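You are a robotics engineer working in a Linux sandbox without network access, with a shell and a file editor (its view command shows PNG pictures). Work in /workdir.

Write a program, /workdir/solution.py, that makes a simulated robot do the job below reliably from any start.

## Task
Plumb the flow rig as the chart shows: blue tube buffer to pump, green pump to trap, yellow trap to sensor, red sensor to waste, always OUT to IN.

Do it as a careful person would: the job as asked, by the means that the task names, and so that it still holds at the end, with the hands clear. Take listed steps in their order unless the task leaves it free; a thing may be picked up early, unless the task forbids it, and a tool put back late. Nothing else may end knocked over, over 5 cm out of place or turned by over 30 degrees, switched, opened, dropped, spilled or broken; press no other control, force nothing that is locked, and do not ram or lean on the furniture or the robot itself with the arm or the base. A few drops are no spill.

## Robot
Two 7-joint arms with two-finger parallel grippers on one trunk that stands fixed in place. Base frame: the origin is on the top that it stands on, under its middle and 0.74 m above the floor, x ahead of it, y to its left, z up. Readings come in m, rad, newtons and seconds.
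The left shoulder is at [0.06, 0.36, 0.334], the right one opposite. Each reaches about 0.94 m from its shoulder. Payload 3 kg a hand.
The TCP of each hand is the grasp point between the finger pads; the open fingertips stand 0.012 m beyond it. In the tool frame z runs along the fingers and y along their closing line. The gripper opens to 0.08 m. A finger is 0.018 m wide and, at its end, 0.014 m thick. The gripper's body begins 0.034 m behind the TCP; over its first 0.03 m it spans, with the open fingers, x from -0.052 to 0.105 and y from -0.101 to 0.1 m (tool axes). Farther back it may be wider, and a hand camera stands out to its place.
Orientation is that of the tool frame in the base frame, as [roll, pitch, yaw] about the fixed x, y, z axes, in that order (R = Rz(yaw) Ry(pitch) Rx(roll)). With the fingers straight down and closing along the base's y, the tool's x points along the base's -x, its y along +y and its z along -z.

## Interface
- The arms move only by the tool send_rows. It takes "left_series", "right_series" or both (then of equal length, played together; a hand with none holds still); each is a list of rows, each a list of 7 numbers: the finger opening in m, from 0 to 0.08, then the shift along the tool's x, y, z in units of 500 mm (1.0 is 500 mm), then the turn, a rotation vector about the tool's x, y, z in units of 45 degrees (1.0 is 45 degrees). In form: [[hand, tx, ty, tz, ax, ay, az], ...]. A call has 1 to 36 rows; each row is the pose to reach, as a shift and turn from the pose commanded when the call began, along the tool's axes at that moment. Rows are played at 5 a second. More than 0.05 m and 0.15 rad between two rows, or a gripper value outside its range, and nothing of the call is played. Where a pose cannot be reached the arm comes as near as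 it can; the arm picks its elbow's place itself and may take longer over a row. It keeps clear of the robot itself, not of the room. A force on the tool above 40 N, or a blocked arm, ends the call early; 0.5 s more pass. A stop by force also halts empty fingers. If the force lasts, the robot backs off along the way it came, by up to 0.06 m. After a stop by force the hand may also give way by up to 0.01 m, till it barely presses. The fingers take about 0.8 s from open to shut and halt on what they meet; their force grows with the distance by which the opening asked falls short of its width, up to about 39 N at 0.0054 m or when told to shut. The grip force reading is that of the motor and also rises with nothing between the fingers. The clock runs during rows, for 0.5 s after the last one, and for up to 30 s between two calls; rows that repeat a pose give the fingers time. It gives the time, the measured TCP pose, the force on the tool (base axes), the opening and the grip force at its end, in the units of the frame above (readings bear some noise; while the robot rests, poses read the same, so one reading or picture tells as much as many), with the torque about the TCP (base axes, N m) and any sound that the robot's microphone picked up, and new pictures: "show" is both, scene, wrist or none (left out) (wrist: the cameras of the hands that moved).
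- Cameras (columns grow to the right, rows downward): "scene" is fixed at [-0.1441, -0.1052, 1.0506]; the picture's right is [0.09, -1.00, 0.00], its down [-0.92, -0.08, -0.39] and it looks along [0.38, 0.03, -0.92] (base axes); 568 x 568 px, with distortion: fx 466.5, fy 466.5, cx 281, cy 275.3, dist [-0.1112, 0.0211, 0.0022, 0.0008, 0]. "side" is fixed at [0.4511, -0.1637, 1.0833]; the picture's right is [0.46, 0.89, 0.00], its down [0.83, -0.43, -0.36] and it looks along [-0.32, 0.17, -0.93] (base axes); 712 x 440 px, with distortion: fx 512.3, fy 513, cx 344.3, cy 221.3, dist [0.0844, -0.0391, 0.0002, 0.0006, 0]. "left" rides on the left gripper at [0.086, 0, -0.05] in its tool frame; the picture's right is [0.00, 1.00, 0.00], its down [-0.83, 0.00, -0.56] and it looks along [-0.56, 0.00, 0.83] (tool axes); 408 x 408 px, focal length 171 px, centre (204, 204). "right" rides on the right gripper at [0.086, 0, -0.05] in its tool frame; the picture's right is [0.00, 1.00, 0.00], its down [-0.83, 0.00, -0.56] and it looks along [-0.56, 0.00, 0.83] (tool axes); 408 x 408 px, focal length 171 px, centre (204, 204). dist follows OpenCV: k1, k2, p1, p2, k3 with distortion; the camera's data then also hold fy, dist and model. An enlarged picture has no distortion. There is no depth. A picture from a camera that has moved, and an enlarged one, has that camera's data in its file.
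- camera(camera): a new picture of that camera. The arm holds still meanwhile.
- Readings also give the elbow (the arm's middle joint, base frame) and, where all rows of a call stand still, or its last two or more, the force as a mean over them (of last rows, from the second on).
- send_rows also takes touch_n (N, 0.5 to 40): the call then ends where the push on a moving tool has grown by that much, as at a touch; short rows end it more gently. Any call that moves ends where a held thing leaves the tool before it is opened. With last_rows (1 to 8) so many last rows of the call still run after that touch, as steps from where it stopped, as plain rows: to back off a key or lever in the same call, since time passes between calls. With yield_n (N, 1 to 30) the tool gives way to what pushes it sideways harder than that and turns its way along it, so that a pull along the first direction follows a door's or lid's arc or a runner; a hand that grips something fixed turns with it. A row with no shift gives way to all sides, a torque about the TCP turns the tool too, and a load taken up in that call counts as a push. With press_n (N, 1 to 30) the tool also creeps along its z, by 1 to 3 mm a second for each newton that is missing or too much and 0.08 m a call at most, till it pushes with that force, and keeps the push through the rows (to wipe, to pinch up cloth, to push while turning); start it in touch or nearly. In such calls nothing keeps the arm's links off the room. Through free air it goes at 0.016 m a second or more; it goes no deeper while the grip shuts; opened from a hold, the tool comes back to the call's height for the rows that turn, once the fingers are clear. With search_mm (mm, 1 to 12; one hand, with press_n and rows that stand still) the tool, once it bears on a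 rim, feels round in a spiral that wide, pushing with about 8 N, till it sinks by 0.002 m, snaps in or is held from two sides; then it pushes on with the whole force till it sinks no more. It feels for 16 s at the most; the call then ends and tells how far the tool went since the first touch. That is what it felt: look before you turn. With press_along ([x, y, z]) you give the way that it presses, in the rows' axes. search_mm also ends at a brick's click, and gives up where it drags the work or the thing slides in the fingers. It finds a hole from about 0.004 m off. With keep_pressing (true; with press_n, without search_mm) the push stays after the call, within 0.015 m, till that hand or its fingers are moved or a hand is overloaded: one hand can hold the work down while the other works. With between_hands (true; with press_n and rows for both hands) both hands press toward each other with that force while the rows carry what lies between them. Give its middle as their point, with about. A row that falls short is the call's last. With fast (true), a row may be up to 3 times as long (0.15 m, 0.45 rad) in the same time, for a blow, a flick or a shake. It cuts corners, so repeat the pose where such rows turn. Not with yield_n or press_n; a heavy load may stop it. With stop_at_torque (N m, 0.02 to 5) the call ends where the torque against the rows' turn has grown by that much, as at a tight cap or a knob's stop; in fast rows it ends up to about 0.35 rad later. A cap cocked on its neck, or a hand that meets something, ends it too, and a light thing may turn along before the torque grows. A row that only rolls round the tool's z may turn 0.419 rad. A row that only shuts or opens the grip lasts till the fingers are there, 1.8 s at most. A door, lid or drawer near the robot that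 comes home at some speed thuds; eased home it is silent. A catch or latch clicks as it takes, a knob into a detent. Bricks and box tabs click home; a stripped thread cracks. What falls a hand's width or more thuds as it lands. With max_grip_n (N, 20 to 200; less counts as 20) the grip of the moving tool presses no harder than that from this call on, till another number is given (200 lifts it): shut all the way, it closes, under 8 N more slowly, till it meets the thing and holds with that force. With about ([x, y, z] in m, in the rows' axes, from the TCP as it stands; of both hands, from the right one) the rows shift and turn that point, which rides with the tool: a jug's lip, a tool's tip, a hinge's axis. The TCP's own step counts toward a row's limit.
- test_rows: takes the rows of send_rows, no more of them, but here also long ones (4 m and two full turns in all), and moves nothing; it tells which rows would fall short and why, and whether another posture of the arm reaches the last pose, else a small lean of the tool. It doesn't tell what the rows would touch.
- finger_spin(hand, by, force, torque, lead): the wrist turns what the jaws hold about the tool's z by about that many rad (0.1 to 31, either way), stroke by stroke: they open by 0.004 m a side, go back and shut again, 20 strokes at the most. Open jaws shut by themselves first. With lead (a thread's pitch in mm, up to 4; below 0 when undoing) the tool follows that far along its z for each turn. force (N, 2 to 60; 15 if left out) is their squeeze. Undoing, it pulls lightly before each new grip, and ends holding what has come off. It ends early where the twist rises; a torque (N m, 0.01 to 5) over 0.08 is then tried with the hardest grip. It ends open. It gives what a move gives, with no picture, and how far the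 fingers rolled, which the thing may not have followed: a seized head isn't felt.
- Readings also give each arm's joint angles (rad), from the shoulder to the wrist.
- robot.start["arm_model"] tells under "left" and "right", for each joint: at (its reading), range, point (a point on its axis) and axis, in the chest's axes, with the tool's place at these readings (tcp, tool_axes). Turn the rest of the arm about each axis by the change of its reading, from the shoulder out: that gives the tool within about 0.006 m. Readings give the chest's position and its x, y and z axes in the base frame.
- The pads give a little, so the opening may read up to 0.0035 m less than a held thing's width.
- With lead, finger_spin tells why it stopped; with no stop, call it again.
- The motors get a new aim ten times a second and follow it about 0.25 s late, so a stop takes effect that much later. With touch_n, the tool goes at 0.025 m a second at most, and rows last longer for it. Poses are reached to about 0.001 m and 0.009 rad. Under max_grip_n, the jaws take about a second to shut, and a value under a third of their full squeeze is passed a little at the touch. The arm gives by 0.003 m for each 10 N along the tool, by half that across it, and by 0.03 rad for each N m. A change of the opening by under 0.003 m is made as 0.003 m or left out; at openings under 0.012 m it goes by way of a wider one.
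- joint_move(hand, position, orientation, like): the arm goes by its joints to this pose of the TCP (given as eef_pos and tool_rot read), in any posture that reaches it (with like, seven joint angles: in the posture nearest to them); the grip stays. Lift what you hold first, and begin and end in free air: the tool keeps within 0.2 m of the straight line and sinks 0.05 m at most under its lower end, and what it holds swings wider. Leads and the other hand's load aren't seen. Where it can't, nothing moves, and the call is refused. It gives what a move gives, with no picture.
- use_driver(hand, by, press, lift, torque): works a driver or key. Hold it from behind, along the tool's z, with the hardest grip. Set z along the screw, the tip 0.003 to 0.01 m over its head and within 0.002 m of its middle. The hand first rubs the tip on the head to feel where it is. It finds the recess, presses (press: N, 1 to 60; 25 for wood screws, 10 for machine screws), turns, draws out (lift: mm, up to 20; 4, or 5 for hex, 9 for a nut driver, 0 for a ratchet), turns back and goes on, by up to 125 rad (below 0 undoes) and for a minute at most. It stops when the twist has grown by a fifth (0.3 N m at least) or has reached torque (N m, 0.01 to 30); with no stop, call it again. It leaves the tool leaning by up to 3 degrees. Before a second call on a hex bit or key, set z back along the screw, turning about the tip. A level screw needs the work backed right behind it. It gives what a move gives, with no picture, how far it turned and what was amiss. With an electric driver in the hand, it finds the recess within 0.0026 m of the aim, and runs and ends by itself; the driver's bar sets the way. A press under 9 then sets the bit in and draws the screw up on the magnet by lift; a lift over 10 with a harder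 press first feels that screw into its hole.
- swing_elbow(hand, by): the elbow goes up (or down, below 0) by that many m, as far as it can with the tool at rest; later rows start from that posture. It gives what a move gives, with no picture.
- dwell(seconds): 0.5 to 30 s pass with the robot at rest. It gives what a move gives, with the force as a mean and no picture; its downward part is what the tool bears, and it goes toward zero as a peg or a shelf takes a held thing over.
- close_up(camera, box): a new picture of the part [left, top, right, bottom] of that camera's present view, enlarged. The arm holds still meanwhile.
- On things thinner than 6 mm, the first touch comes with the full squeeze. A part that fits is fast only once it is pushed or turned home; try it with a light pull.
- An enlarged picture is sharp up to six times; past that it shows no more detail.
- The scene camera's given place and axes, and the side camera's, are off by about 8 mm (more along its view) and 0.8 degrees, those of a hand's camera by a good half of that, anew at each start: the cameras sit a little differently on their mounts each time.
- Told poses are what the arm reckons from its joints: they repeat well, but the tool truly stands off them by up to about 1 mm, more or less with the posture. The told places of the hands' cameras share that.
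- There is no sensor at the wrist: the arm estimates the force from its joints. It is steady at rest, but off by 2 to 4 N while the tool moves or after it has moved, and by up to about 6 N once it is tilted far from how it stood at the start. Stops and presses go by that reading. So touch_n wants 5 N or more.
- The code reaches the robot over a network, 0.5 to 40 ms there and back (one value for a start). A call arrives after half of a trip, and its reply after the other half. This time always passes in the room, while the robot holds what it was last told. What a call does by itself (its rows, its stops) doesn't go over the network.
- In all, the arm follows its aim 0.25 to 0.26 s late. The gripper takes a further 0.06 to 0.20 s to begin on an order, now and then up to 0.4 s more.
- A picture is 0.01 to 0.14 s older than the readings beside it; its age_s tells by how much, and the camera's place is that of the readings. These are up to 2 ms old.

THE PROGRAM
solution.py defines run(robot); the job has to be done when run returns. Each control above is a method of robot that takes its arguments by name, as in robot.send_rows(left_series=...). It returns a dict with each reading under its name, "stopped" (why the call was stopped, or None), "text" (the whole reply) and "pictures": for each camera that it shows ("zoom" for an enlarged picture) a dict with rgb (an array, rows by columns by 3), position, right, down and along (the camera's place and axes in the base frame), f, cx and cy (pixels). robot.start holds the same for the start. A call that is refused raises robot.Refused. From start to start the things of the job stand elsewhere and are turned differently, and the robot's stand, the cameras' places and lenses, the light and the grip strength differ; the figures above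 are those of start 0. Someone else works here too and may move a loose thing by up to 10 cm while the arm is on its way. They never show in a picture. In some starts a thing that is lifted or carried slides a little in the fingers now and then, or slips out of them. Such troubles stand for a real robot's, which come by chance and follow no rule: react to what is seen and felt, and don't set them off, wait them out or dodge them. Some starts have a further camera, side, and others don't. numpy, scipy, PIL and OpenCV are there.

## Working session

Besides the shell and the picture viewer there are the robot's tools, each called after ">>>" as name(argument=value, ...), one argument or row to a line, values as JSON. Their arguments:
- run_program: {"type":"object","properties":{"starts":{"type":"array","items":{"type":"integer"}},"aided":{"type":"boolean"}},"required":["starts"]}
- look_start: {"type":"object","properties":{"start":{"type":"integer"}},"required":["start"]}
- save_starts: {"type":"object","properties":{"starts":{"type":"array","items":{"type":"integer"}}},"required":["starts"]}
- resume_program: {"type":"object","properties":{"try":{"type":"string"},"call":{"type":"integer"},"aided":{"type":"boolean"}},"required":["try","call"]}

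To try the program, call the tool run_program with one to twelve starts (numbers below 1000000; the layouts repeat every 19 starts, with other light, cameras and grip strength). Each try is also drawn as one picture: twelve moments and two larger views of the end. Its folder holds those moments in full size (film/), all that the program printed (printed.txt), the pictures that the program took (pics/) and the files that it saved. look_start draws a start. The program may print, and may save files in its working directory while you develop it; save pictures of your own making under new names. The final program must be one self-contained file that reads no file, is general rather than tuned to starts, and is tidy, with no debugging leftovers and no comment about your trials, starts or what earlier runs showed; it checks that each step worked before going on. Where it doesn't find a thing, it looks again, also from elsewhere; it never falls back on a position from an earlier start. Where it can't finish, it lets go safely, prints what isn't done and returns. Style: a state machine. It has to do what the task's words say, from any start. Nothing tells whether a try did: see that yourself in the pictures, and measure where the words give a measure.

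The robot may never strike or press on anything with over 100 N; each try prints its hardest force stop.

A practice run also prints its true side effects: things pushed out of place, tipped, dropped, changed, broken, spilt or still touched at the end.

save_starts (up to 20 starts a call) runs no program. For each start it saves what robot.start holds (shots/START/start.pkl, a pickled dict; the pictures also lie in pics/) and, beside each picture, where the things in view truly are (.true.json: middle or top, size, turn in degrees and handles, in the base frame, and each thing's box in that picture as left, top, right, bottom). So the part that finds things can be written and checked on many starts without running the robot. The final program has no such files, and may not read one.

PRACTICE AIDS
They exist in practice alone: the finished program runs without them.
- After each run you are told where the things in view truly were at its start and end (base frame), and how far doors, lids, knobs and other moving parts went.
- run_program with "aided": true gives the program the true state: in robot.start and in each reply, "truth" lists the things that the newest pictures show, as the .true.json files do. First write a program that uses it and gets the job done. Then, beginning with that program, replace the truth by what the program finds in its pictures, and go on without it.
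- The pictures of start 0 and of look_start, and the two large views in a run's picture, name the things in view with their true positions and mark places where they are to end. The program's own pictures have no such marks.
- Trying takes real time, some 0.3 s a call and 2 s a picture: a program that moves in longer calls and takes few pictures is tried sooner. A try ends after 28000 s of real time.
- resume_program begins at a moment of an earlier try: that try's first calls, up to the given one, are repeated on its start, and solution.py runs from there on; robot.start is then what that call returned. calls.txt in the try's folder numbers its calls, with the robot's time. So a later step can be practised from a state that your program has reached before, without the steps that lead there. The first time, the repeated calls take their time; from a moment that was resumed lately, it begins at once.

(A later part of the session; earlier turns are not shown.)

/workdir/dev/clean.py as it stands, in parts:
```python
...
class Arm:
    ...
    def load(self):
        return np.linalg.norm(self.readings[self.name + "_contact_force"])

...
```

```bash
cd /workdir && sed -n 330,640p src/e_job.py; cat dev/wrap.py
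```

```text
                return self.choose_port
        return self.choose_grip if self.connectors else self.seek

    def depth_in(self, port, connector):
        """How deep the nose's tip is in the port, and how far from the port's axis."""
        depth, side, height = (connector.at(NOSE[1]) - self.rig.mouth(port)) @ self.rig.axes
        return depth, np.hypot(side, height)

    def choose_grip(self):
        """Take the cheapest grip that the arm reaches; if there is none, let the other arm try."""
        effort, colour, grips = self.effort, self.effort.port.colour, []
        others = np.concatenate([cloud for name, cloud in self.clouds.items() if name != colour])
        for connector in self.connectors:
            lag = self.lag(connector, self.connectors)
            for grip in possible_grips(connector, effort.port, self.clouds[colour], others,
                                       self.rig, self.plugged, self.arm.side):
                grip.cost += min(100.0 * lag, 3.0)
                grip.cost += 1.5 * (grip.fit_to_plug and not self.can_plug(self.arm))
                for bad in effort.bad_grips:
                    grip.cost += 2.0 * np.exp(-np.linalg.norm(grip.pose.position - bad) / 0.01)
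                grips.append(grip)
        grips.sort(key=lambda grip: grip.cost)
        self.arm.opening = 0.025
        self.grip = self.first_in_reach(grips, lambda grip: grip.way_in[0])
        if self.grip is not None:
            return self.hover
        effort.stuck = {self.arm.name}
        return self.seek

    # --- taking it ----------------------------------------------------------------------------

    def hover(self):
        """Stand over the place to be gripped and check that the connector still lies there."""
        grip, effort = self.grip, self.effort
        above, colour = grip.way_in[0], effort.port.colour
        self.arm.opening = grip.opening
        self.travel(above)
        if self.arm.miss(above) > 0.008:
            self.note_bad_grip()
            raise Setback("the hand doesn't get over the connector")
        view = self.look(around(grip.point, 0.035, 0.01))
        if grip.on_collar:
            seen = fit_connector([view], colour, grip.connector, (0.004, 0.004, 0.0003, 8, 1))
            shift = np.linalg.norm(seen.centre - grip.connector.centre)
            there = seen.quality > 0.6 and shift < 0.003
        else:
            there = view.sample(view.paints[colour], around(grip.point, 0.002)[None]).max() > 0.5
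        if there or effort.rechecked:
            effort.rechecked = False
            return self.take
        effort.rechecked, self.grip = True, None
        return self.seek

    def note_bad_grip(self):
        """Shun this place from now on; after three bad grips the other arm gets a turn."""
        self.effort.bad_grips.append(self.grip.pose.position)
        if len(self.effort.bad_grips) % 3 == 0:
            self.effort.stuck = {self.arm.name}

    def take(self):
        """Feel down to the connector, shut the fingers and judge by their width what they hold."""
        grip, arm, effort = self.grip, self.arm, self.effort
        if arm.feel_to(*grip.way_in[1:]) < 0.006:
            arm.set_opening(0.0)
        if not self.holding() or arm.width > grip.widths[1]:
            self.note_bad_grip()
            self.let_go()
            return self.seek
        effort.stuck = set()
        grip.fit_to_plug &= arm.pose.is_near(grip.pose, 0.003, 5)
        grip.held = arm.pose.inverse() @ grip.pose @ grip.held
        grip.held.position[1] = 0.0
        depth, beside = self.depth_in(effort.port, grip.connector)
        if depth > 0.0 and beside < 0.005 and grip.fit_to_plug:
            return self.press
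        self.follow(arm.pose.drawn_back(0.024))
        return self.carry if grip.fit_to_plug and self.can_plug(arm) else self.lay_out

    def free_space(self, place):
        """How far the other tubes are from a place on the table, as the overview showed them."""
        span, view = np.arange(-0.05, 0.051, 0.002), self.overview
        lying = place * [1, 1, 0] + grid(span, span, [TUBE_RADIUS])[:, :, 0]
        rise = PORT_HEIGHT + 0.008 + self.rig.to_rig(lying)[..., :1] / 3  # of a tube from a port
        hanging = lying + np.clip(rise, 0.0, PORT_HEIGHT) * UP
        hung = {port.colour for port in self.plugged}
        taken = np.any([view.sample(paint, hanging if colour in hung else lying) > 0.4
                        for colour, paint in view.paints.items()
                        if colour != self.effort.port.colour], axis=0)
        distance = np.linalg.norm((lying - place) * [1.2, 1.0, 0.0], axis=2)
        return distance[taken].min(initial=0.05)

    def laying_places(self):
        """Poses in which the hand could set its connector down for a better grip, best first."""
        grip, arm, effort = self.grip, self.arm, self.effort
        plugger = arm if self.can_plug(arm) else self.other_arm()
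        tether = self.rig.mouth(effort.port.partner)
        best_y = (arm.pose.position[1] + self.rig.mouth(effort.port)[1]) / 2
        best_depth = 0.06 if MODULE_TOPS[effort.port.module][1] > 0.15 else 0.075
        places = []
        for depth, y in itertools.product((0.05, 0.06, 0.075, 0.09, 0.11, 0.14),
                                          np.arange(-0.18, 0.181, 0.015)):
            place = np.array([self.rig.to_base([-depth, y, 0.0])[0], y, COLLAR[2]])
            cost = 30 * abs(depth - best_depth) + 6 * abs(y - best_y)
            if effort.port.partner in self.plugged:
                if np.linalg.norm(place - tether) > 0.21:
                    continue
                cost += 60 * max(0.04 - abs(y - tether[1]), 0.0)
            for other in self.connectors:  # stay clear of the tube's other end, without crossing it
                way = np.sign(grip.connector.centre[1] - other.centre[1])
                cost += 70 * abs(way) * np.clip(0.05 - way * (y - other.centre[1]), 0.0, 0.05)
            cost += 70 * (0.05 - self.free_space(place))
            cost += 40 * (max(plugger.side * y - 0.04, 0.0) + max(arm.side * y - 0.06, 0.0))
            cost += sum(np.exp(-np.linalg.norm(place - used) / 0.02) for used in effort.used_spots)
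            places.append((cost, place))
        places, options = sorted(places, key=lambda place: place[0])[:50], []
        spare = min(0.015, self.slack(arm.pose) + 0.02)
        for (cost, place), heading, pitch in itertools.product(places, range(-180, 180, 15),
                                                               (0, 10, -10)):
            pose = Pose(place, attitude(self.rig.yaw + heading, pitch)) @ grip.held.inverse()
            height = max(pose.position[2] + abs(pitch) / 3000, lowest_height(pose.axes))
            pose = pose.at_height(height + 0.001)
            hardship = strain(pose, arm.side)
            if (hardship < 3.0 and pose.place(HAND_BODY)[:, 2].min() > 0.012
                    and self.slack(pose) > spare and self.room(pose) > 0.005):
                total = cost + abs(heading) / 25 + abs(pitch) / 30 + hardship
                options.append(replace(grip, point=place, pose=pose, cost=total))
        return sorted(options, key=lambda option: option.cost)

    def lay_out(self):
        """Lay the connector in a free place before the rig, pointing at it, for a better grip."""
        arm, effort = self.arm, self.effort
        chosen = self.first_in_reach(self.laying_places(), lambda one: one.pose.shifted(0.025 * UP))
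        if chosen is None:
            self.note_bad_grip()
            self.put_down()
            self.back_off()
            return self.seek
        self.target = chosen.point
        effort.used_spots.append(self.target)
        self.travel(chosen.pose.shifted(0.025 * UP))
        if not self.holding():
            raise Setback("the connector slipped out")
        arm.feel_to(chosen.pose)
        carry_on = self.grip.on_collar and self.can_plug(arm) and effort.looks < MOST_LOOKS
        self.let_go()
        return self.survey if carry_on and not arm.twisted else self.seek

    # --- plugging it --------------------------------------------------------------------------

    def plug_pose(self, gap, yaw, roll):
        """The hand's pose that holds the nose that gap before the port.

        The nose points up a little, as the push bends the wrist the other way. Further pushes
        with the same grip try other slopes."""
        axes = attitude(self.rig.yaw + yaw, (2, 6, -2)[self.grip.presses % 3], roll)
        tip = self.rig.mouth(self.effort.port) - gap * self.rig.inward
        return Pose(tip - NOSE[1] * axes[:, 0], axes) @ self.grip.held.inverse()

    def way_to_port(self):
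        """Poses that lead before the port, the last being the one to press from; or None."""
        for yaw, roll in self.arm.side * APPROACHES:
            before = self.plug_pose(0.012, 3 * yaw, roll)
            start, home = self.plug_pose(0.004, yaw, roll), self.plug_pose(-0.011, yaw, roll)
            if self.rig.clearance(home.place(HAND_BODY), self.plugged) > 0.0015:
                way = self.route(before, start, home)
                if way:
                    return way + [start]
        return None

    def carry(self):
        """Bring the connector before its port."""
        way = self.way_to_port()
        if way is None:
            self.effort.too_short = {self.arm.name} if self.can_plug(self.other_arm()) else set()
            return self.lay_out
        self.follow(*way[:-1])
        return self.aim

    def aim(self):
        """Look how the connector now sits in the fingers, and set its nose before the hole."""
        arm, grip = self.arm, self.grip
        if not self.holding():
            raise Setback("the connector slipped out")
        expected = arm.pose @ grip.held
        view = arm.look(around(expected.position, 0.015, 0.015))
        seen = measure_held(view, self.effort.port.colour, expected)
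        if seen is None:
            grip.held = arm.pose.inverse() @ expected.shifted(-0.012 * UP)  # it may hang lower
            return self.lay_out
        grip.held = arm.pose.inverse() @ seen
        grip.held.position[1] = 0.0
        sound = grip.presses < 3 and grip.lean < MOST_LEAN + 6 and not grip.by_the_rim
        way = sound and self.way_to_port()
        if not way:
            return self.lay_out
        arm.move(*way, step=0.008)
        if arm.miss(way[-1]) > 0.006:
            raise Setback("the hand doesn't get to the port")
        return self.press

    def press(self):
        """Press the connector in, feeling for the hole and if need be rocking it, till it snaps."""
        arm, port, inward = self.arm, self.effort.port, self.rig.inward
        snapped = arm.push([arm.pose] * 3, inward, search_mm=5)
        if not snapped and self.holding():
            mouth = Pose(self.rig.mouth(port), self.rig.axes)
            hand = mouth.inverse() @ arm.pose
            poses = [mouth @ Pose(np.zeros(3), attitude(*turn)) @ hand for turn in ROCKING]
            snapped = arm.push(poses, inward)
        if snapped:
            self.plugged.add(port)
            self.verified = False
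            self.let_go()
            return self.choose_port
        self.grip.presses += 1
        arm.move(arm.pose.shifted(-0.02 * inward), step=0.005)
        return self.aim

    # --- checking and ending ------------------------------------------------------------------

    def inspect(self):
        """Look at every port; those whose collar doesn't meet the panel are to be done again."""
        self.inspections += 1
        for arm in self.arms:
            arm.heard_pop = False
        arm, unseen, self.crept = self.arm, set(self.plugged), []
        arm.opening = 0.08
        if arm.twisted:
            self.come_up()
        for y in -arm.side * np.array([0.17, 0.0, -0.17, 0.1, -0.1]):
            seats = {port: self.rig.seat(port) for port in unseen
                     if abs(self.rig.port_y(port) - y) < 0.13}
            if not seats:
                continue
            place = self.rig.to_base([-0.05, y, 0.15])
            place[1] = arm.side * np.clip(arm.side * place[1], -0.18, 0.08)
            self.travel(Pose(place, tool_axes(self.rig.yaw, -5.0)))
            view = arm.look(np.concatenate([around(seat.centre, 0.03) for seat in seats.values()]))
            gaps = {}
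            for port, seat in seats.items():
                seen = fit_connector([view], port.colour, seat, (0.004, 0.001, 0.0001, 2, 1))
                gap = (seat.centre - seen.centre) @ self.rig.inward
                if seen.quality > 0.6 and gap < 0.0035:
                    gaps[port] = gap
            unseen -= set(gaps)
            flush = min([0.0002, *gaps.values()])
            self.crept += [port for port, gap in gaps.items()
                           if gap - flush > 0.0005 + 0.001 * self.reseated.count(port)]
        self.plugged -= unseen
        self.verified = True
        return self.choose_port

    def reseat(self):
        """Take hold of a connector that has crept out a little, and press it home again."""
        self.effort, self.verified = Effort(self.crept.pop()), False
        self.reseated.append(self.effort.port)
        y = self.rig.mouth(self.effort.port)[1]
        self.take_arm(self.arm if self.arm.side * y < 0.05 else self.other_arm())
        arm, seat = self.arm, self.rig.seat(self.effort.port)
        self.grip = make_grip(seat, PLUG_SPOT, seat.at(PLUG_SPOT), seat.axis, self.rig.yaw, 24.0,
                              0.009)
        arm.opening = self.grip.opening + 0.003
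        for yaw, roll in arm.side * APPROACHES:
            home = self.plug_pose(NOSE[0] - NOSE[1], yaw, roll)
            if self.rig.clearance(home.place(HAND_BODY), self.plugged) > 0.002:
                way = self.route(home.drawn_back(0.03), home)
                if way:
                    arm.move(*way)
                    if arm.feel_to(home) < 0.003:
                        arm.set_opening(0.0)
                    if self.holding():
                        arm.push([arm.pose] * 5, self.rig.inward, force=22)
                    self.let_go()
                    break
        return self.choose_port

    def recover(self):
        """After a setback: put down what is held, get the hand clear and look afresh."""
        arm = self.arm
        if arm is None:
            return self.clear_the_way if self.setbacks < MOST_SETBACKS else None
        if self.holding() and self.failed_state in (self.take, self.carry, self.aim, self.press):
            self.back_off()
            return self.lay_out
        self.put_down()
        self.back_off()
        if self.setbacks >= MOST_SETBACKS:
            return self.finish
        if any(arm.rig is None for arm in self.arms):
            return self.find_the_rig
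        busy = self.effort is not None and self.effort.port not in self.plugged
        return self.seek if busy else self.choose_port

    def finish(self):
        self.put_arm_away()
        return None


def run(robot):
    Plumber(robot).run()


# ======================= development logging (not part of the final program) =======================
import pickle as _pk, time as _tm, traceback as _tb
np.set_printoptions(precision=4, suppress=True, linewidth=200)
_LOG = {'views': [], 'events': []}
_F = open('dev.txt', 'w')
def _say(*a):
    print(*a, file=_F, flush=True)
_PL = [None]; _LIMIT = 1200
class _Spy:
    def __init__(s, r): s._r = r; s.start = r.start; s.Refused = r.Refused; s.truth = None; s.n = 0
    def __getattr__(s, k):
        f = getattr(s._r, k)
        def g(**kw):
            r = f(**kw); s.n += 1
            if r.get('time_s', 0) > _LIMIT: raise RuntimeError('dev time limit')
            s.t = r.get('time_s', 0)
            if r.get('truth'): s.truth = r['truth']
            if k in ('camera', 'close_up'):
                s.pic = list(r['pictures'].values())[0]
            elif k == 'test_rows':
                if 'fall short' in r['text']: _say('      test no:', r['text'][28:130])
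            else:
                h = kw.get('hand') or ('left' if 'left_series' in kw else 'right')
                ex = [l for l in r['text'].split('\n') if not l.startswith(("left_", "right_", "chest", "time_s", "head")) and "joints allow" not in l]
                R = Rotation.from_euler('xyz', r[h + '_tool_rot']).as_matrix() @ np.diag([-1., 1, -1])
                e = Rotation.from_matrix(R).as_euler('ZYX', degrees=True) * [1, -1, 1]
                _say(f"    #{s.n} {r['time_s']} {k[:4]} {h[0]} {[a for a in kw if a.endswith('_n')] or ''} p", np.array(r[h + '_eef_pos']), np.round(e, 1), 'F', r[h + '_contact_force'], 'w', r[h + '_width'], 'q', np.round(r[h + '_joint angles'], 1), 'ey', r[h + '_elbow'][1], ' | '.join(ex)[:330])
            return r
        return g
_look = Arm.look
def _look2(self, points=None):
    v = _look(self, points); pl = _PL[0]
    ok, jpg = cv2.imencode('.png', np.ascontiguousarray(self.robot.pic['rgb'][..., ::-1]))
    g = pl.grip
    _LOG['views'].append(dict({k: x for k, x in self.robot.pic.items() if k != 'rgb'}, png=jpg, n=self.robot.n, cam=self.name, state=pl._state, pos=self.pose.position, axes=self.pose.axes, mount=self.mount, white=self.white, rig=None if self.rig is None else self.rig.pose, truth=self.robot.truth, colour=pl.effort and pl.effort.port.colour, port=pl.effort and PORTS.index(pl.effort.port), held=g and (g.held.position.copy(), g.held.axes), plugged=[PORTS.index(p) for p in pl.plugged], target=pl.target))
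    _say(f'    #{self.robot.n} view {len(_LOG["views"]) - 1}')
    return v
Arm.look = _look2
_fit = fit_connector
def fit_connector(views, colour, guess, spread, rounds=2):
    c = _fit(views, colour, guess, spread, rounds)
    if len(views) == 1: _say('      fit', colour, np.round((c.centre - guess.centre) * 1000, 1), round(heading_of(c.axis) - heading_of(guess.axis), 1), round(c.quality, 2))
    return c
_mh = measure_held
def measure_held(view, colour, expected):
    p = _mh(view, colour, expected)
    ts = [t for t in _PL[0].robot.truth or [] if t['name'] == colour + ' connector']
    t = min(ts, key=lambda t: np.linalg.norm(np.array(t['centre']) - expected.position)) if ts else None
    _say('      held', None if p is None else (np.round((p.position - expected.position) * 1000, 1), round(pitch_of(p.axes[:, 0]))), 'true', t and (np.round((np.array(t['centre']) - expected.position) * 1000, 1), t['tilt'] - 90))
    return p
def _wrap_state(name):
    f = getattr(Plumber, name)
    def g(self):
        self._state = name; t = _tm.process_time()
        _say(name.upper(), self.effort and self.effort.port, self.arm and self.arm.name)
        n0 = self.robot.n
        try: r = f(self)
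        except (Setback, self.robot.Refused) as e: _say('  SETBACK', e); raise
        finally: _LOG['events'].append((name, self.effort and PORTS.index(self.effort.port), n0))
        if name == 'find_the_rig':
            for a in self.arms: _say('  rig', a.rig and a.rig.pose, a.mount)
        if name == 'seek': _say('  target', self.target)
        if name == 'survey':
            for c in self.connectors: _say('  conn', c.centre, round(heading_of(c.axis)), round(pitch_of(c.axis)), round(c.quality, 2))
            for t_ in self.robot.truth or []:
                if t_['name'] == self.effort.port.colour + ' connector': _say('  true', t_['centre'], wrap(t_['yaw'] + 90), t_['tilt'] - 90)
        if name == 'choose_grip' and r.__name__ == 'hover':
            q = self.grip; e = Rotation.from_matrix(q.pose.axes @ np.diag([-1., 1, -1])).as_euler('ZYX', degrees=True) * [1, -1, 1]
            _say('  grip', q.pose.position, np.round(e), 'spot', round(q.spot, 3), 'open', round(q.opening, 3), 'cost', round(q.cost, 2), 'plug' if q.fit_to_plug else '', 'side', np.round(q.sidestep[:2] * 1000))
        if _tm.process_time() - t > 2: _say('  cpu', round(_tm.process_time() - t, 1))
        return r
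    g.__name__ = name
    setattr(Plumber, name, g)
for _n in 'clear_the_way find_the_rig choose_port seek survey choose_grip hover take lay_out carry aim press inspect reseat recover finish'.split():
    if hasattr(Plumber, _n): _wrap_state(_n)
def run(robot):
    pl = _PL[0] = Plumber(_Spy(robot))
    try:
        pl.run()
    except Exception:
        _say(_tb.format_exc()); print(_tb.format_exc()[-500:] if 'dev time' not in _tb.format_exc() else 'DEV LIMIT')
    ev = _LOG['events']
    print(' '.join(f"{k}:" + ''.join({'seek': 's', 'survey': 'v', 'take': 't', 'lay_out': 'L', 'regrip': 'r', 'press': 'P', 'recover': '!', 'inspect': 'I', 'reseat': 'R'}.get(n, '') for n, p, _ in ev if p == k) for k in range(8)))
    _pk.dump(_LOG, open('log.pkl', 'wb'))
```

```bash
cd /workdir && ls runs | tail -30; cat dev/x_hoist.py; python3 dev/sum.py 024 | cut -c1-220 | head -150
```

```text
015_start3
016_start3
017_start0
017_start3
018_start19
018_start20
018_start21
018_start23
019_start20
020_start20
021_start24
021_start25
021_start26
021_start27
021_start28
021_start29
022_start27
023_start24
024_start30
024_start31
024_start32
024_start33
024_start34
024_start35
024_start36
024_start37
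025_start0
025_start2
026_start30
027_start30
def run(robot):
    readings = dict(robot.start)
    name = min(('left', 'right'), key=lambda n: readings[n + '_eef_pos'][2])
    arm = Arm(robot, readings, name, 1 if name == 'left' else -1); arm.opening = 0.0
    def show(tag):
        r = robot.camera(camera='scene')
        print(tag, round(arm.readings['time_s']), np.round(arm.pose.position, 3), arm.readings[name + '_contact_force'], arm.width, arm.readings[name + '_joint angles'],
              [(t['centre'], t['yaw'] + 90, t['tilt'] - 90) for t in r['truth'] if t['name'] == COL + ' connector'])
    P = lambda x, y, z, tilt=10: Pose(np.array([x, y, z]), tool_axes(0, tilt))
    for i, g in enumerate([arm.pose.at_height(0.1), P(0.22, -0.1, 0.25), P(0.26, -0.13, 0.42)]):
        print(arm.haul([g], 6.0)); show(i)
    robot.camera(camera=name)
    for i, g in enumerate([P(0.26, -0.13, 0.36), P(0.22, -0.13, 0.30), P(0.17, -0.13, 0.24), P(0.16, -0.17, 0.15), P(0.21, -0.18, 0.06)]):
        arm.move(g, step=0.015); show(i)
    robot.camera(camera=name)
COL = 'red'Traceback (most recent call last):
  File "/workdir/dev/sum.py", line 6, in <module>
    for l in open(f'runs/{run}/dev.txt'):
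             ~~~~^^^^^^^^^^^^^^^^^^^^^^^
FileNotFoundError: [Errno 2] No such file or directory: 'runs/024/dev.txt'
```

View /workdir/runs/027_start30/film.png

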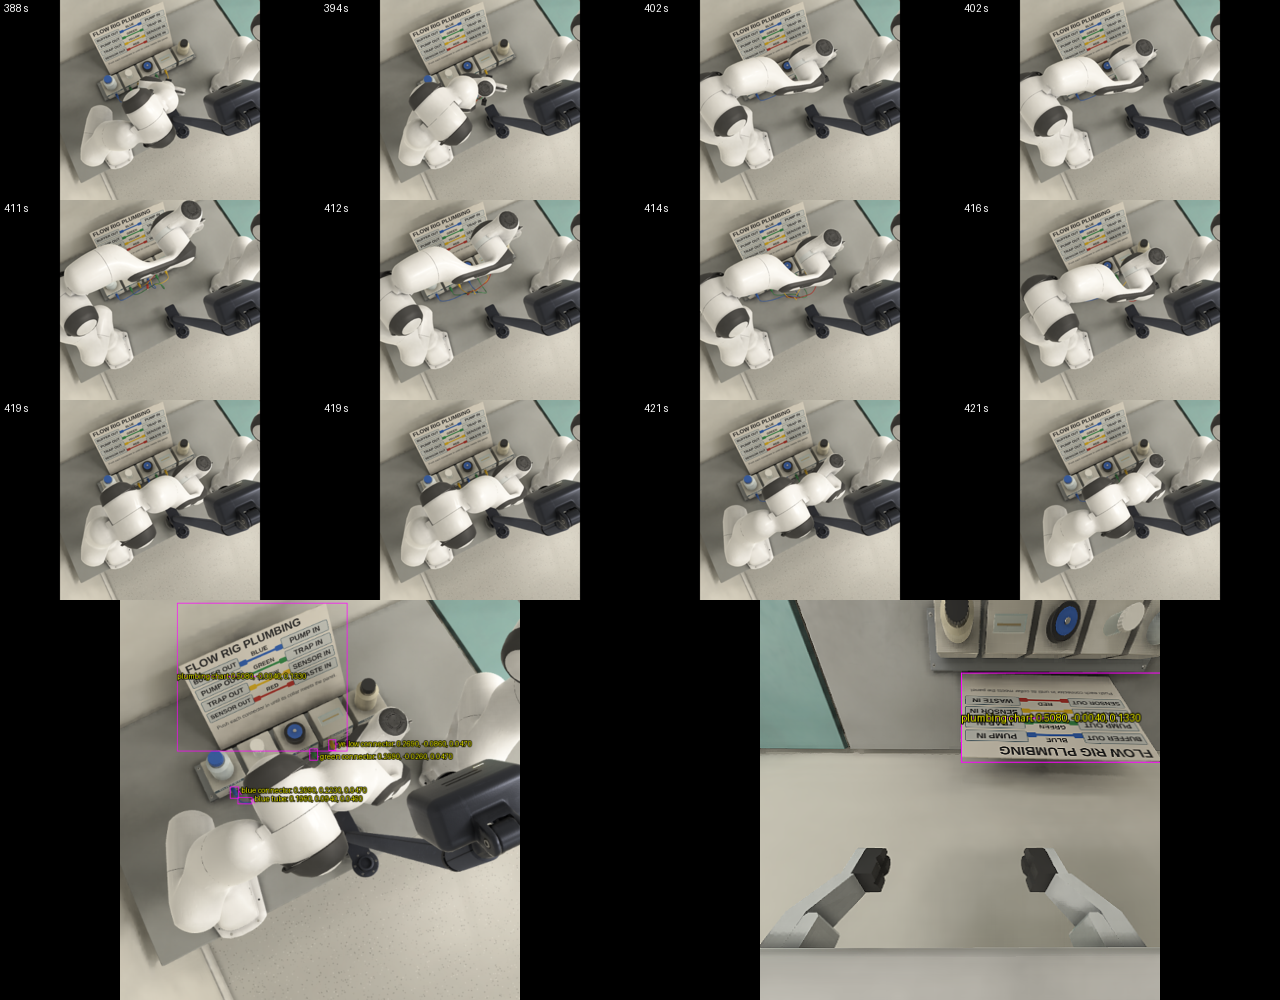

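```bash
cd /workdir && cat dev/sum.py; for s in 30 31 32 33 34 35 36 37; do echo == $s; tail -2 runs/024_start$s/printed.txt | cut -c1-300; tail -1 runs/024_start$s/calls.txt | cut -c1-100; done
```

```text
import sys,re
import numpy as np
run=sys.argv[1]; a=int(sys.argv[2]) if len(sys.argv)>2 else 0; b=int(sys.argv[3]) if len(sys.argv)>3 else 1e9
n=0; st=''; line=''; out=[]; view=0; first=True
def nums(s): return [float(x) for x in re.findall(r'-?\d+\.?\d*',s)]
for l in open(f'runs/{run}/dev.txt'):
    m=re.match(r'\s+#(\d+)',l)
    if m: n=int(m[1])
    if not a<=n<=b: continue
    if l[0]!=' ':
        w=l.split(); st=w[0] if w else st
        if st=='SURVEY': line+=f"\n#{n} {w[1][0]}:{w[4][:4]}{w[5][0]} {w[6][0]}"; first=True
        elif st in('INSPECT','RESEAT','RECOVER','FINISH'): line+=f' [{st}]'
        elif st=='PRESS': line+=' P'
        elif st=='LAY_OUT': line+=' L'
    elif m and ' view ' in l:
        view=int(l.split()[-1])
        if st=='SURVEY' and first: line+=f' v{view}'; first=False
        if st=='AIM': line+=f' aim{view}'
    elif l.startswith('  conn'): v=nums(l); line+=f" c({v[0]*1000:.0f},{v[1]*1000:.0f},{v[2]*1000:.0f} h{v[3]:.0f} p{v[4]:.0f} q{v[5]*100:.0f})"
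    elif l.startswith('  grip'): v=nums(l); line+=f" G(y{v[3]:.0f} t{v[4]:.0f} s{v[6]*1000:.0f} ${v[8]:.1f}{' plug' if 'plug' in l else ''}{' side%.0f,%.0f'%tuple(v[9:11]) if any(v[9:11]) else ''})"
    elif l.startswith('  SETBACK'): line+=' !'+re.sub(r'stopped in row \d+ \(\w+ hand\): ','',l[10:].strip())[:32]
    elif l.startswith('      held'): line+=' None' if 'held None' in l else ''
    elif l.startswith('      fit') and st=='HOVER': v=nums(l); line+='' if v[-1]>0.6 and np.hypot(*v[:2])<3 else f' moved{v[:2]}q{v[-1]}'
    elif m:
        if st=='TAKE' and 'touch_n' in l and 'stopped' in l: line+=' touch'
        if st=='TAKE' and 'touch_n' in prev: line+=f" w{float(re.search(r' w (\S+)',l)[1])*1000:.1f}"
        if st=='LAY_OUT' and 'touch_n' in l: v=nums(l.split(' p ')[1]); line+=f"({v[0]*1000:.0f},{v[1]*1000:.0f},{v[2]*1000:.0f} y{v[3]:.0f} t{v[4]:.0f})"
        h=re.search(r'heard: ([^|]*)',l)
        if h: line+=f" <{h[1].strip()}@{n}>"
    if m: prev=l
print(line)
== 30
DEV LIMIT
0:svtLvtP 1:svtPR 2:svtLsvtP 3:svtP 4:svtP 5:svtP 6:svsvtL!svtP!svsvsvsvsvsvtLsvsvsvsvsvsvsvssvsvsvsvsvsvsvsvsvsvsvsvsvsvsvtsvtLsII 7:svtLvtLvtPsvsvtsvsvtLsvsvtP
1151 1200.7 s send_rows
== 31
All four tubes are plugged in.
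0:svtLvtP 1:svtLvtPRI 2:svtPsvtPRI 3:svtPsvtPP 4:svtsvtLsIsvtLsvtP 5:svtPsvtP 6:svtPPLvtP 7:svtLsvtLvtP
786 860.7 s joint_move
== 32
All four tubes are plugged in.
0:svtP 1:svtLsvtP 2:svtLvtPR 3:svtPR 4:svtP 5:svsvtLsvtPRI 6:svtLsvtPI 7:svsvtL!svtP
636 649.0 s joint_move
== 33
All four tubes are plugged in.
0:svtLvtP 1:svtP 2:svtLsvtLvtP 3:sv!svtP 4:svsvsvsvsvsvsvsvsvsvsvsvsvsvsvsvssvtP 5:svsvsvsvsvsvsvsvsvsvsvsvsvsvsvsvssvtLsvtPI 6:svtLsvtP 7:svtLsvtP
4820 1019.4 s joint_move
== 34
DEV LIMIT
0:svtP 1:svtLsvsvsvsvsvsvsvsvsvsvsvsvsvsvsvssvsvsvsvsvsvsvsvsvsvtLsvtLsvtLsvtLsvtLsv 2:svtP 3:svtLvtP 4:svsvtsvsvsvsvsvsvsvsvsvsvsvsvsvsvs 5:svtP 6:svtsvtLsvtP 7:svtP
1180 1200.2 s send_rows
== 35
DEV LIMIT
0:svtP 1:svtP 2:svtP 3:svtP 4:svsvsvsvsvsvsvsvsvsvsvsvsvsvsvsvssvsvsvsvsvsvsvsvsvsvsvsvsvsvsvsvs 5:svsvsvsvsvsvsvsvsvsvsvsvsvsvsvsvssvt 6:svtLsvtP 7:svtLsvt!LsvtP
6828 1201.4 s send_rows
== 36
All four tubes are plugged in.
0:svtP 1:svtLsvtPsvtLsvtPI 2:svtP 3:svtP 4:svsvtLsvtP 5:svsvtL!svtP 6:svtLsvtPI 7:svt!sI!svtLsvtP
822 712.9 s joint_move
== 37
All four tubes are plugged in.
0:svtLvtP 1:svtP 2:svtLsvsvtLsvtLsvtP 3:svtP 4:svtP 5:svtLvtP 6:svtLsvtPI 7:svtLsvtsvtLvtLvtP
579 683.8 s joint_move
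```

```bash
cd /workdir && python3 dev/sum.py 024_start31 | cut -c1-260
```

```text
#40 b:BUFFO r v11 c(154,-47,6 h31 p0 q93) c(180,-90,6 h31 p0 q93) G(y31 t-0 s-7 $2.7) w11.6 L(213,-30,18 y-0 t0)
#62 b:BUFFO r v15 c(220,-31,7 h-2 p-4 q94) c(200,-94,6 h-12 p0 q94) G(y-2 t18 s-11 $0.2 plug) w11.3 aim19 P <snap@84>
#89 b:PUMPI r v21 c(141,7,6 h-79 p0 q93) G(y-49 t-15 s-7 $2.8) w11.9 w11.9 L(199,91,40 y-0 t-15)(199,90,16 y-0 t-15)
#209 b:PUMPI r v25 c(212,85,6 h-30 p0 q93) G(y-30 t22 s-7 $1.0 plug) w11.6 w11.6 aim29 P <snap@233>
#245 g:TRAPI l v31 c(240,-234,6 h-23 p0 q93) c(221,-280,6 h-23 p0 q92) G(y-13 t18 s-7 $0.3 plug) w11.6 w11.6 aim35 P <snap@275>
#285 g:PUMPO l v37 c(188,-66,6 h-62 p0 q92) G(y-62 t22 s-7 $1.0 plug) w11.9 w11.9 aim41 P <snap@309>
#321 y:SENSI r v43 c(216,184,6 h-5 p0 q94) c(211,134,6 h-6 p0 q85) G(y-5 t13 s-7 $3.5 plug side7,-7) w11.6 w11.6 aim47 P <snap@345>
#353 y:TRAPO r v49 c(246,125,7 h62 p-5 q89) G(y-49 t-28 s-141 $10.7 side-18,-16) touch w0.0 <pop@372>
#375 y:TRAPO r v54 c(240,107,8 h28 p-9 q89) G(y24 t13 s-45 $4.8 side5,-11) w3.0 w3.0 L(162,-15,50 y-0 t3)(161,-15,26 y-0 t3) [INSPECT]
#414 g:TRAPI r v63 c(263,138,43 h-2 p7 q94) G(y-2 t22 s-7 $0.0 plug) w11.9 P aim67 P <snap@436>
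#445 g:PUMPO l v69 c(153,-103,6 h-69 p0 q92) G(y-69 t18 s-7 $1.2 plug) w11.6 w11.6 aim73 P <snap@469>
#477 y:TRAPO l v75 c(235,18,6 h35 p0 q88) G(y28 t-0 s-105 $5.3) w2.7 w2.7 L(103,-134,65 y-0 t-10)(102,-135,38 y0 t-10)
#504 y:TRAPO l v80 c(187,-119,6 h-39 p0 q90) G(y-39 t13 s-7 $0.2 plug) w11.6 w11.6 aim84 P <snap@528>
#536 r:WASTI l v86 c(263,92,6 h-10 p0 q92) c(259,48,6 h-8 p0 q90) G(y-9 t-28 s-141 $6.6 side-16,3) w1.9 w1.9 L(80,-136,47 y0 t-28)(79,-134,22 y0 t-28)
#566 r:WASTI l v91 c(152,-24,13 h68 p2 q83) c(182,-7,6 h35 p0 q71) G(y58 t-0 s-7 $2.5) w11.9 w11.9 L(213,-180,40 y-0 t-2)(213,-181,14 y-0 t-3)
#608 r:WASTI l v95 c(220,-181,6 h-2 p0 q94) G(y-2 t26 s-7 $0.1 plug) w11.6 w11.6 aim99 P <snap@632>
#640 r:SENSO l v101 c(177,-29,6 h66 p0 q90) G(y36 t7 s-7 $1.6 plug side1,-14) w11.6 w11.6 aim105 P aim106 P aim107 L(199,-135,42 y0 t-1)(200,-135,17 y-0 t-1)
#687 r:SENSO l v108 c(219,-125,6 h34 p0 q92) G(y14 t26 s-7 $0.6 plug) w11.9 w11.9 aim112 P <snap@711> [RESEAT] <pop@715> [INSPECT]
#738 y:SENSI l v118 c(199,-85,7 h-34 p-4 q83) G(y-14 t7 s-7 $0.5 plug) w11.6 w11.6 aim122 P <snap@762> [RESEAT] [INSPECT] [FINISH]
```

```bash
cd /workdir && ls dev; ls shots/0 shots/0/pics; python3 - <<'E'
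import json,glob
import numpy as np
for s in range(19):
    T={}
    for f in glob.glob(f'shots/{s}/pics/*.true.json'):
        j=json.load(open(f))
        th=j if isinstance(j,list) else j.get('things',j)
        for t in th:
            if 'connector' in t['name']:
                T[(t['name'].split()[0],tuple(np.round(np.array(t['centre'])*1000).astype(int)[:2]))]=round((t['yaw']+90+180)%360-180)
    print(s,' | '.join(c[0]+':'+' '.join(f"({k[1][0]},{k[1][1]} h{v})" for k,v in sorted(T.items(),key=lambda kv:-kv[0][1][1]) if k[0]==c) for c in('yellow','red','blue','green')))
E
```

```text
ba.py
ba0.pkl
body.py
body2.py
body3.py
build.sh
chk.py
clean.py
e1.py
e10.py
e11.py
e2.py
e3.py
e4.py
e5.py
e6.py
e7.py
e8.py
e9.py
g.py
geo.py
ik.py
kin.py
ld.py
lib.py
mont.py
post.py
r14.py
reach.py
reachfit.py
seat.py
sh.py
slide.py
sub.py
sum.py
t1.py
t2.py
t3.py
t4.py
t5.py
t6.py
t7.py
t8.py
t_see.py
vw.py
wrap.py
x_hoist.py
x_pull.py
x_reach.py
x_up.py
shots/0:
pics
start.pkl

shots/0/pics:
000_left.json
000_left.png
000_left.true.json
000_right.json
000_right.png
000_right.true.json
000_scene.json
000_scene.png
000_scene.true.json
000_side.json
000_side.png
000_side.true.json
0 y:(249,223 h6) (254,173 h6) | r:(247,64 h15) (253,18 h15) | b:(248,-47 h-2) (239,-93 h-4) | g:(134,-59 h10) (141,-112 h8)
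1 y:(142,193 h30) (170,155 h33) | r:(232,41 h-33) (204,-1 h-33) | b:(260,-76 h-27) (237,-121 h-27) | g:(215,-199 h2) (217,-249 h2)
2 y:(131,192 h-18) (115,145 h-18) | r:(214,67 h19) (231,14 h20) | b:(238,-27 h-34) (209,-68 h-33) | g:(162,-155 h0) (163,-205 h0)
3 y:(151,167 h-9) (164,122 h-2) | r:(218,208 h16) (230,159 h15) | b:(225,-30 h23) (244,-76 h23) | g:(170,-92 h23) (190,-138 h24)
4 y:(259,204 h2) (261,154 h2) | r:(193,59 h35) (221,18 h35) | b:(170,-73 h9) (177,-122 h9) | g:(170,-166 h-2) (169,-216 h-2)
5 y:(179,173 h17) (195,126 h17) | r:(242,188 h28) (265,143 h28) | b:(216,-59 h-4) (213,-109 h-4) | g:(145,-123 h22) (164,-169 h22)
6 y:(157,195 h33) (185,154 h31) | r:(216,74 h-9) (187,24 h-9) | b:(179,-79 h1) (180,-129 h1) | g:(255,-138 h-34) (228,-179 h-34)
7 y:(189,176 h-15) (177,128 h-15) | r:(167,81 h-20) (149,35 h-21) | b:(239,41 h-2) (237,-9 h-2) | g:(228,-165 h-38) (197,-204 h-38)
8 y:(104,180 h-14) (92,131 h-14) | r:(217,116 h8) (225,67 h8) | b:(262,-2 h-15) (249,-51 h-15) | g:(159,-136 h-11) (149,-185 h-11)
9 y:(126,165 h-5) (124,117 h-2) | r:(203,80 h-38) (172,40 h-38) | b:(195,-22 h33) (222,-64 h33) | g:(185,-195 h-10) (176,-244 h-10)
10 y:(225,185 h34) (255,145 h35) | r:(177,71 h-20) (165,57 h-7) | b:(221,-57 h-32) (195,-99 h-37) | g:(248,-203 h-16) (234,-251 h-16)
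11 y:(165,233 h36) (194,194 h37) | r:(204,102 h-36) (174,59 h-35) | b:(140,-18 h27) (162,-63 h27) | g:(246,-130 h-20) (229,-177 h-20)
12 y:(215,185 h-5) (210,135 h-5) | r:(217,77 h30) (242,33 h30) | b:(154,-46 h32) (180,-88 h32) | g:(240,-234 h-22) (221,-281 h-22)
13 y:(254,206 h2) (255,156 h2) | r:(229,76 h21) (257,26 h24) | b:(250,-16 h-14) (233,-63 h-15) | g:(188,-158 h-27) (166,-203 h-27)
14 y:(175,243 h18) (182,199 h20) | r:(223,161 h-5) (230,109 h-1) | b:(151,-53 h24) (171,-99 h24) | g:(239,-110 h-5) (235,-160 h-5)
15 y:(229,199 h17) (238,149 h16) | r:(200,53 h-28) (185,9 h-25) | b:(228,-82 h-9) (220,-131 h-9) | g:(97,-139 h21) (114,-186 h21)
16 y:(174,243 h13) (181,200 h15) | r:(250,175 h-6) (244,126 h-7) | b:(223,57 h-20) (206,10 h-20) | g:(243,-196 h-16) (230,-244 h-16)
17 y:(135,224 h33) (162,182 h33) | r:(262,62 h-21) (244,15 h-21) | b:(250,-30 h12) (260,-79 h12) | g:(162,-125 h23) (181,-171 h23)
18 y:(117,181 h10) (125,132 h10) | r:(222,113 h30) (247,70 h30) | b:(146,-36 h35) (175,-77 h35) | g:(207,-201 h-34) (179,-242 h-34)
```

```bash
cd /workdir && cat > dev/top.py <<'E'
import pickle,sys,cv2,numpy as np,json
ims=[]
for s in sys.argv[1:]:
    st=pickle.load(open(f'shots/{s}/start.pkl','rb'))
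    p=st['pictures'].get('side') or st['pictures']['scene']
    xs=np.arange(0.5,-0.1,-0.002); ys=np.arange(0.5,-0.5,-0.002)
    P=np.stack(np.meshgrid(xs,ys,[0.004],indexing='ij'),-1)[:,:,0]
    A=np.array([p['right'],p['down'],p['along']]); L=(P-np.array(p['position']))@A.T
    u=L[...,:2]/L[...,2:]
    d=p.get('dist',[0]*5); r2=(u**2).sum(-1,keepdims=True); u=u*(1+d[0]*r2+d[1]*r2**2)
    px=(u*p['f']+[p['cx'],p['cy']]).astype(np.float32)
    im=cv2.remap(np.ascontiguousarray(p['rgb'][...,::-1]),px,None,cv2.INTER_CUBIC)
    for x in np.arange(0,0.5,0.1): cv2.line(im,(0,int((0.5-x)/0.002)),(8,int((0.5-x)/0.002)),(0,0,0))
    for y in np.arange(-0.4,0.5,0.1): cv2.line(im,(int((0.5-y)/0.002),0),(int((0.5-y)/0.002),8),(0,0,0))
    cv2.putText(im,s,(10,25),0,0.7,(0,0,255),2); ims.append(im)
while len(ims)%3: ims.append(ims[0]*0)
cv2.imwrite('v/a.png',np.vstack([np.hstack(ims[i:i+3]) for i in range(0,len(ims),3)]))
E
python3 - <<'E'
import pickle
print([s for s in list(range(20))+[22,41,60,101,202,303,404,505,606,707,808,909,1010,1111,1212,1313,1414,1515,1616] if 'side' in pickle.load(open(f'/workdir/shots/{s}/start.pkl','rb'))['pictures']])
E
```

```text
[0, 1, 2, 3, 4, 5, 6, 7, 8, 9, 10, 11, 12, 13, 14, 15, 16, 17, 18, 19, 22, 41, 60, 101, 202, 303, 404, 505, 606, 707, 808, 909, 1010, 1111, 1212, 1313, 1414, 1515, 1616]
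```

```bash
cd /workdir && python3 dev/top.py 0 1 3 5 7 8 11 12 16
```

```text
(no output)
```

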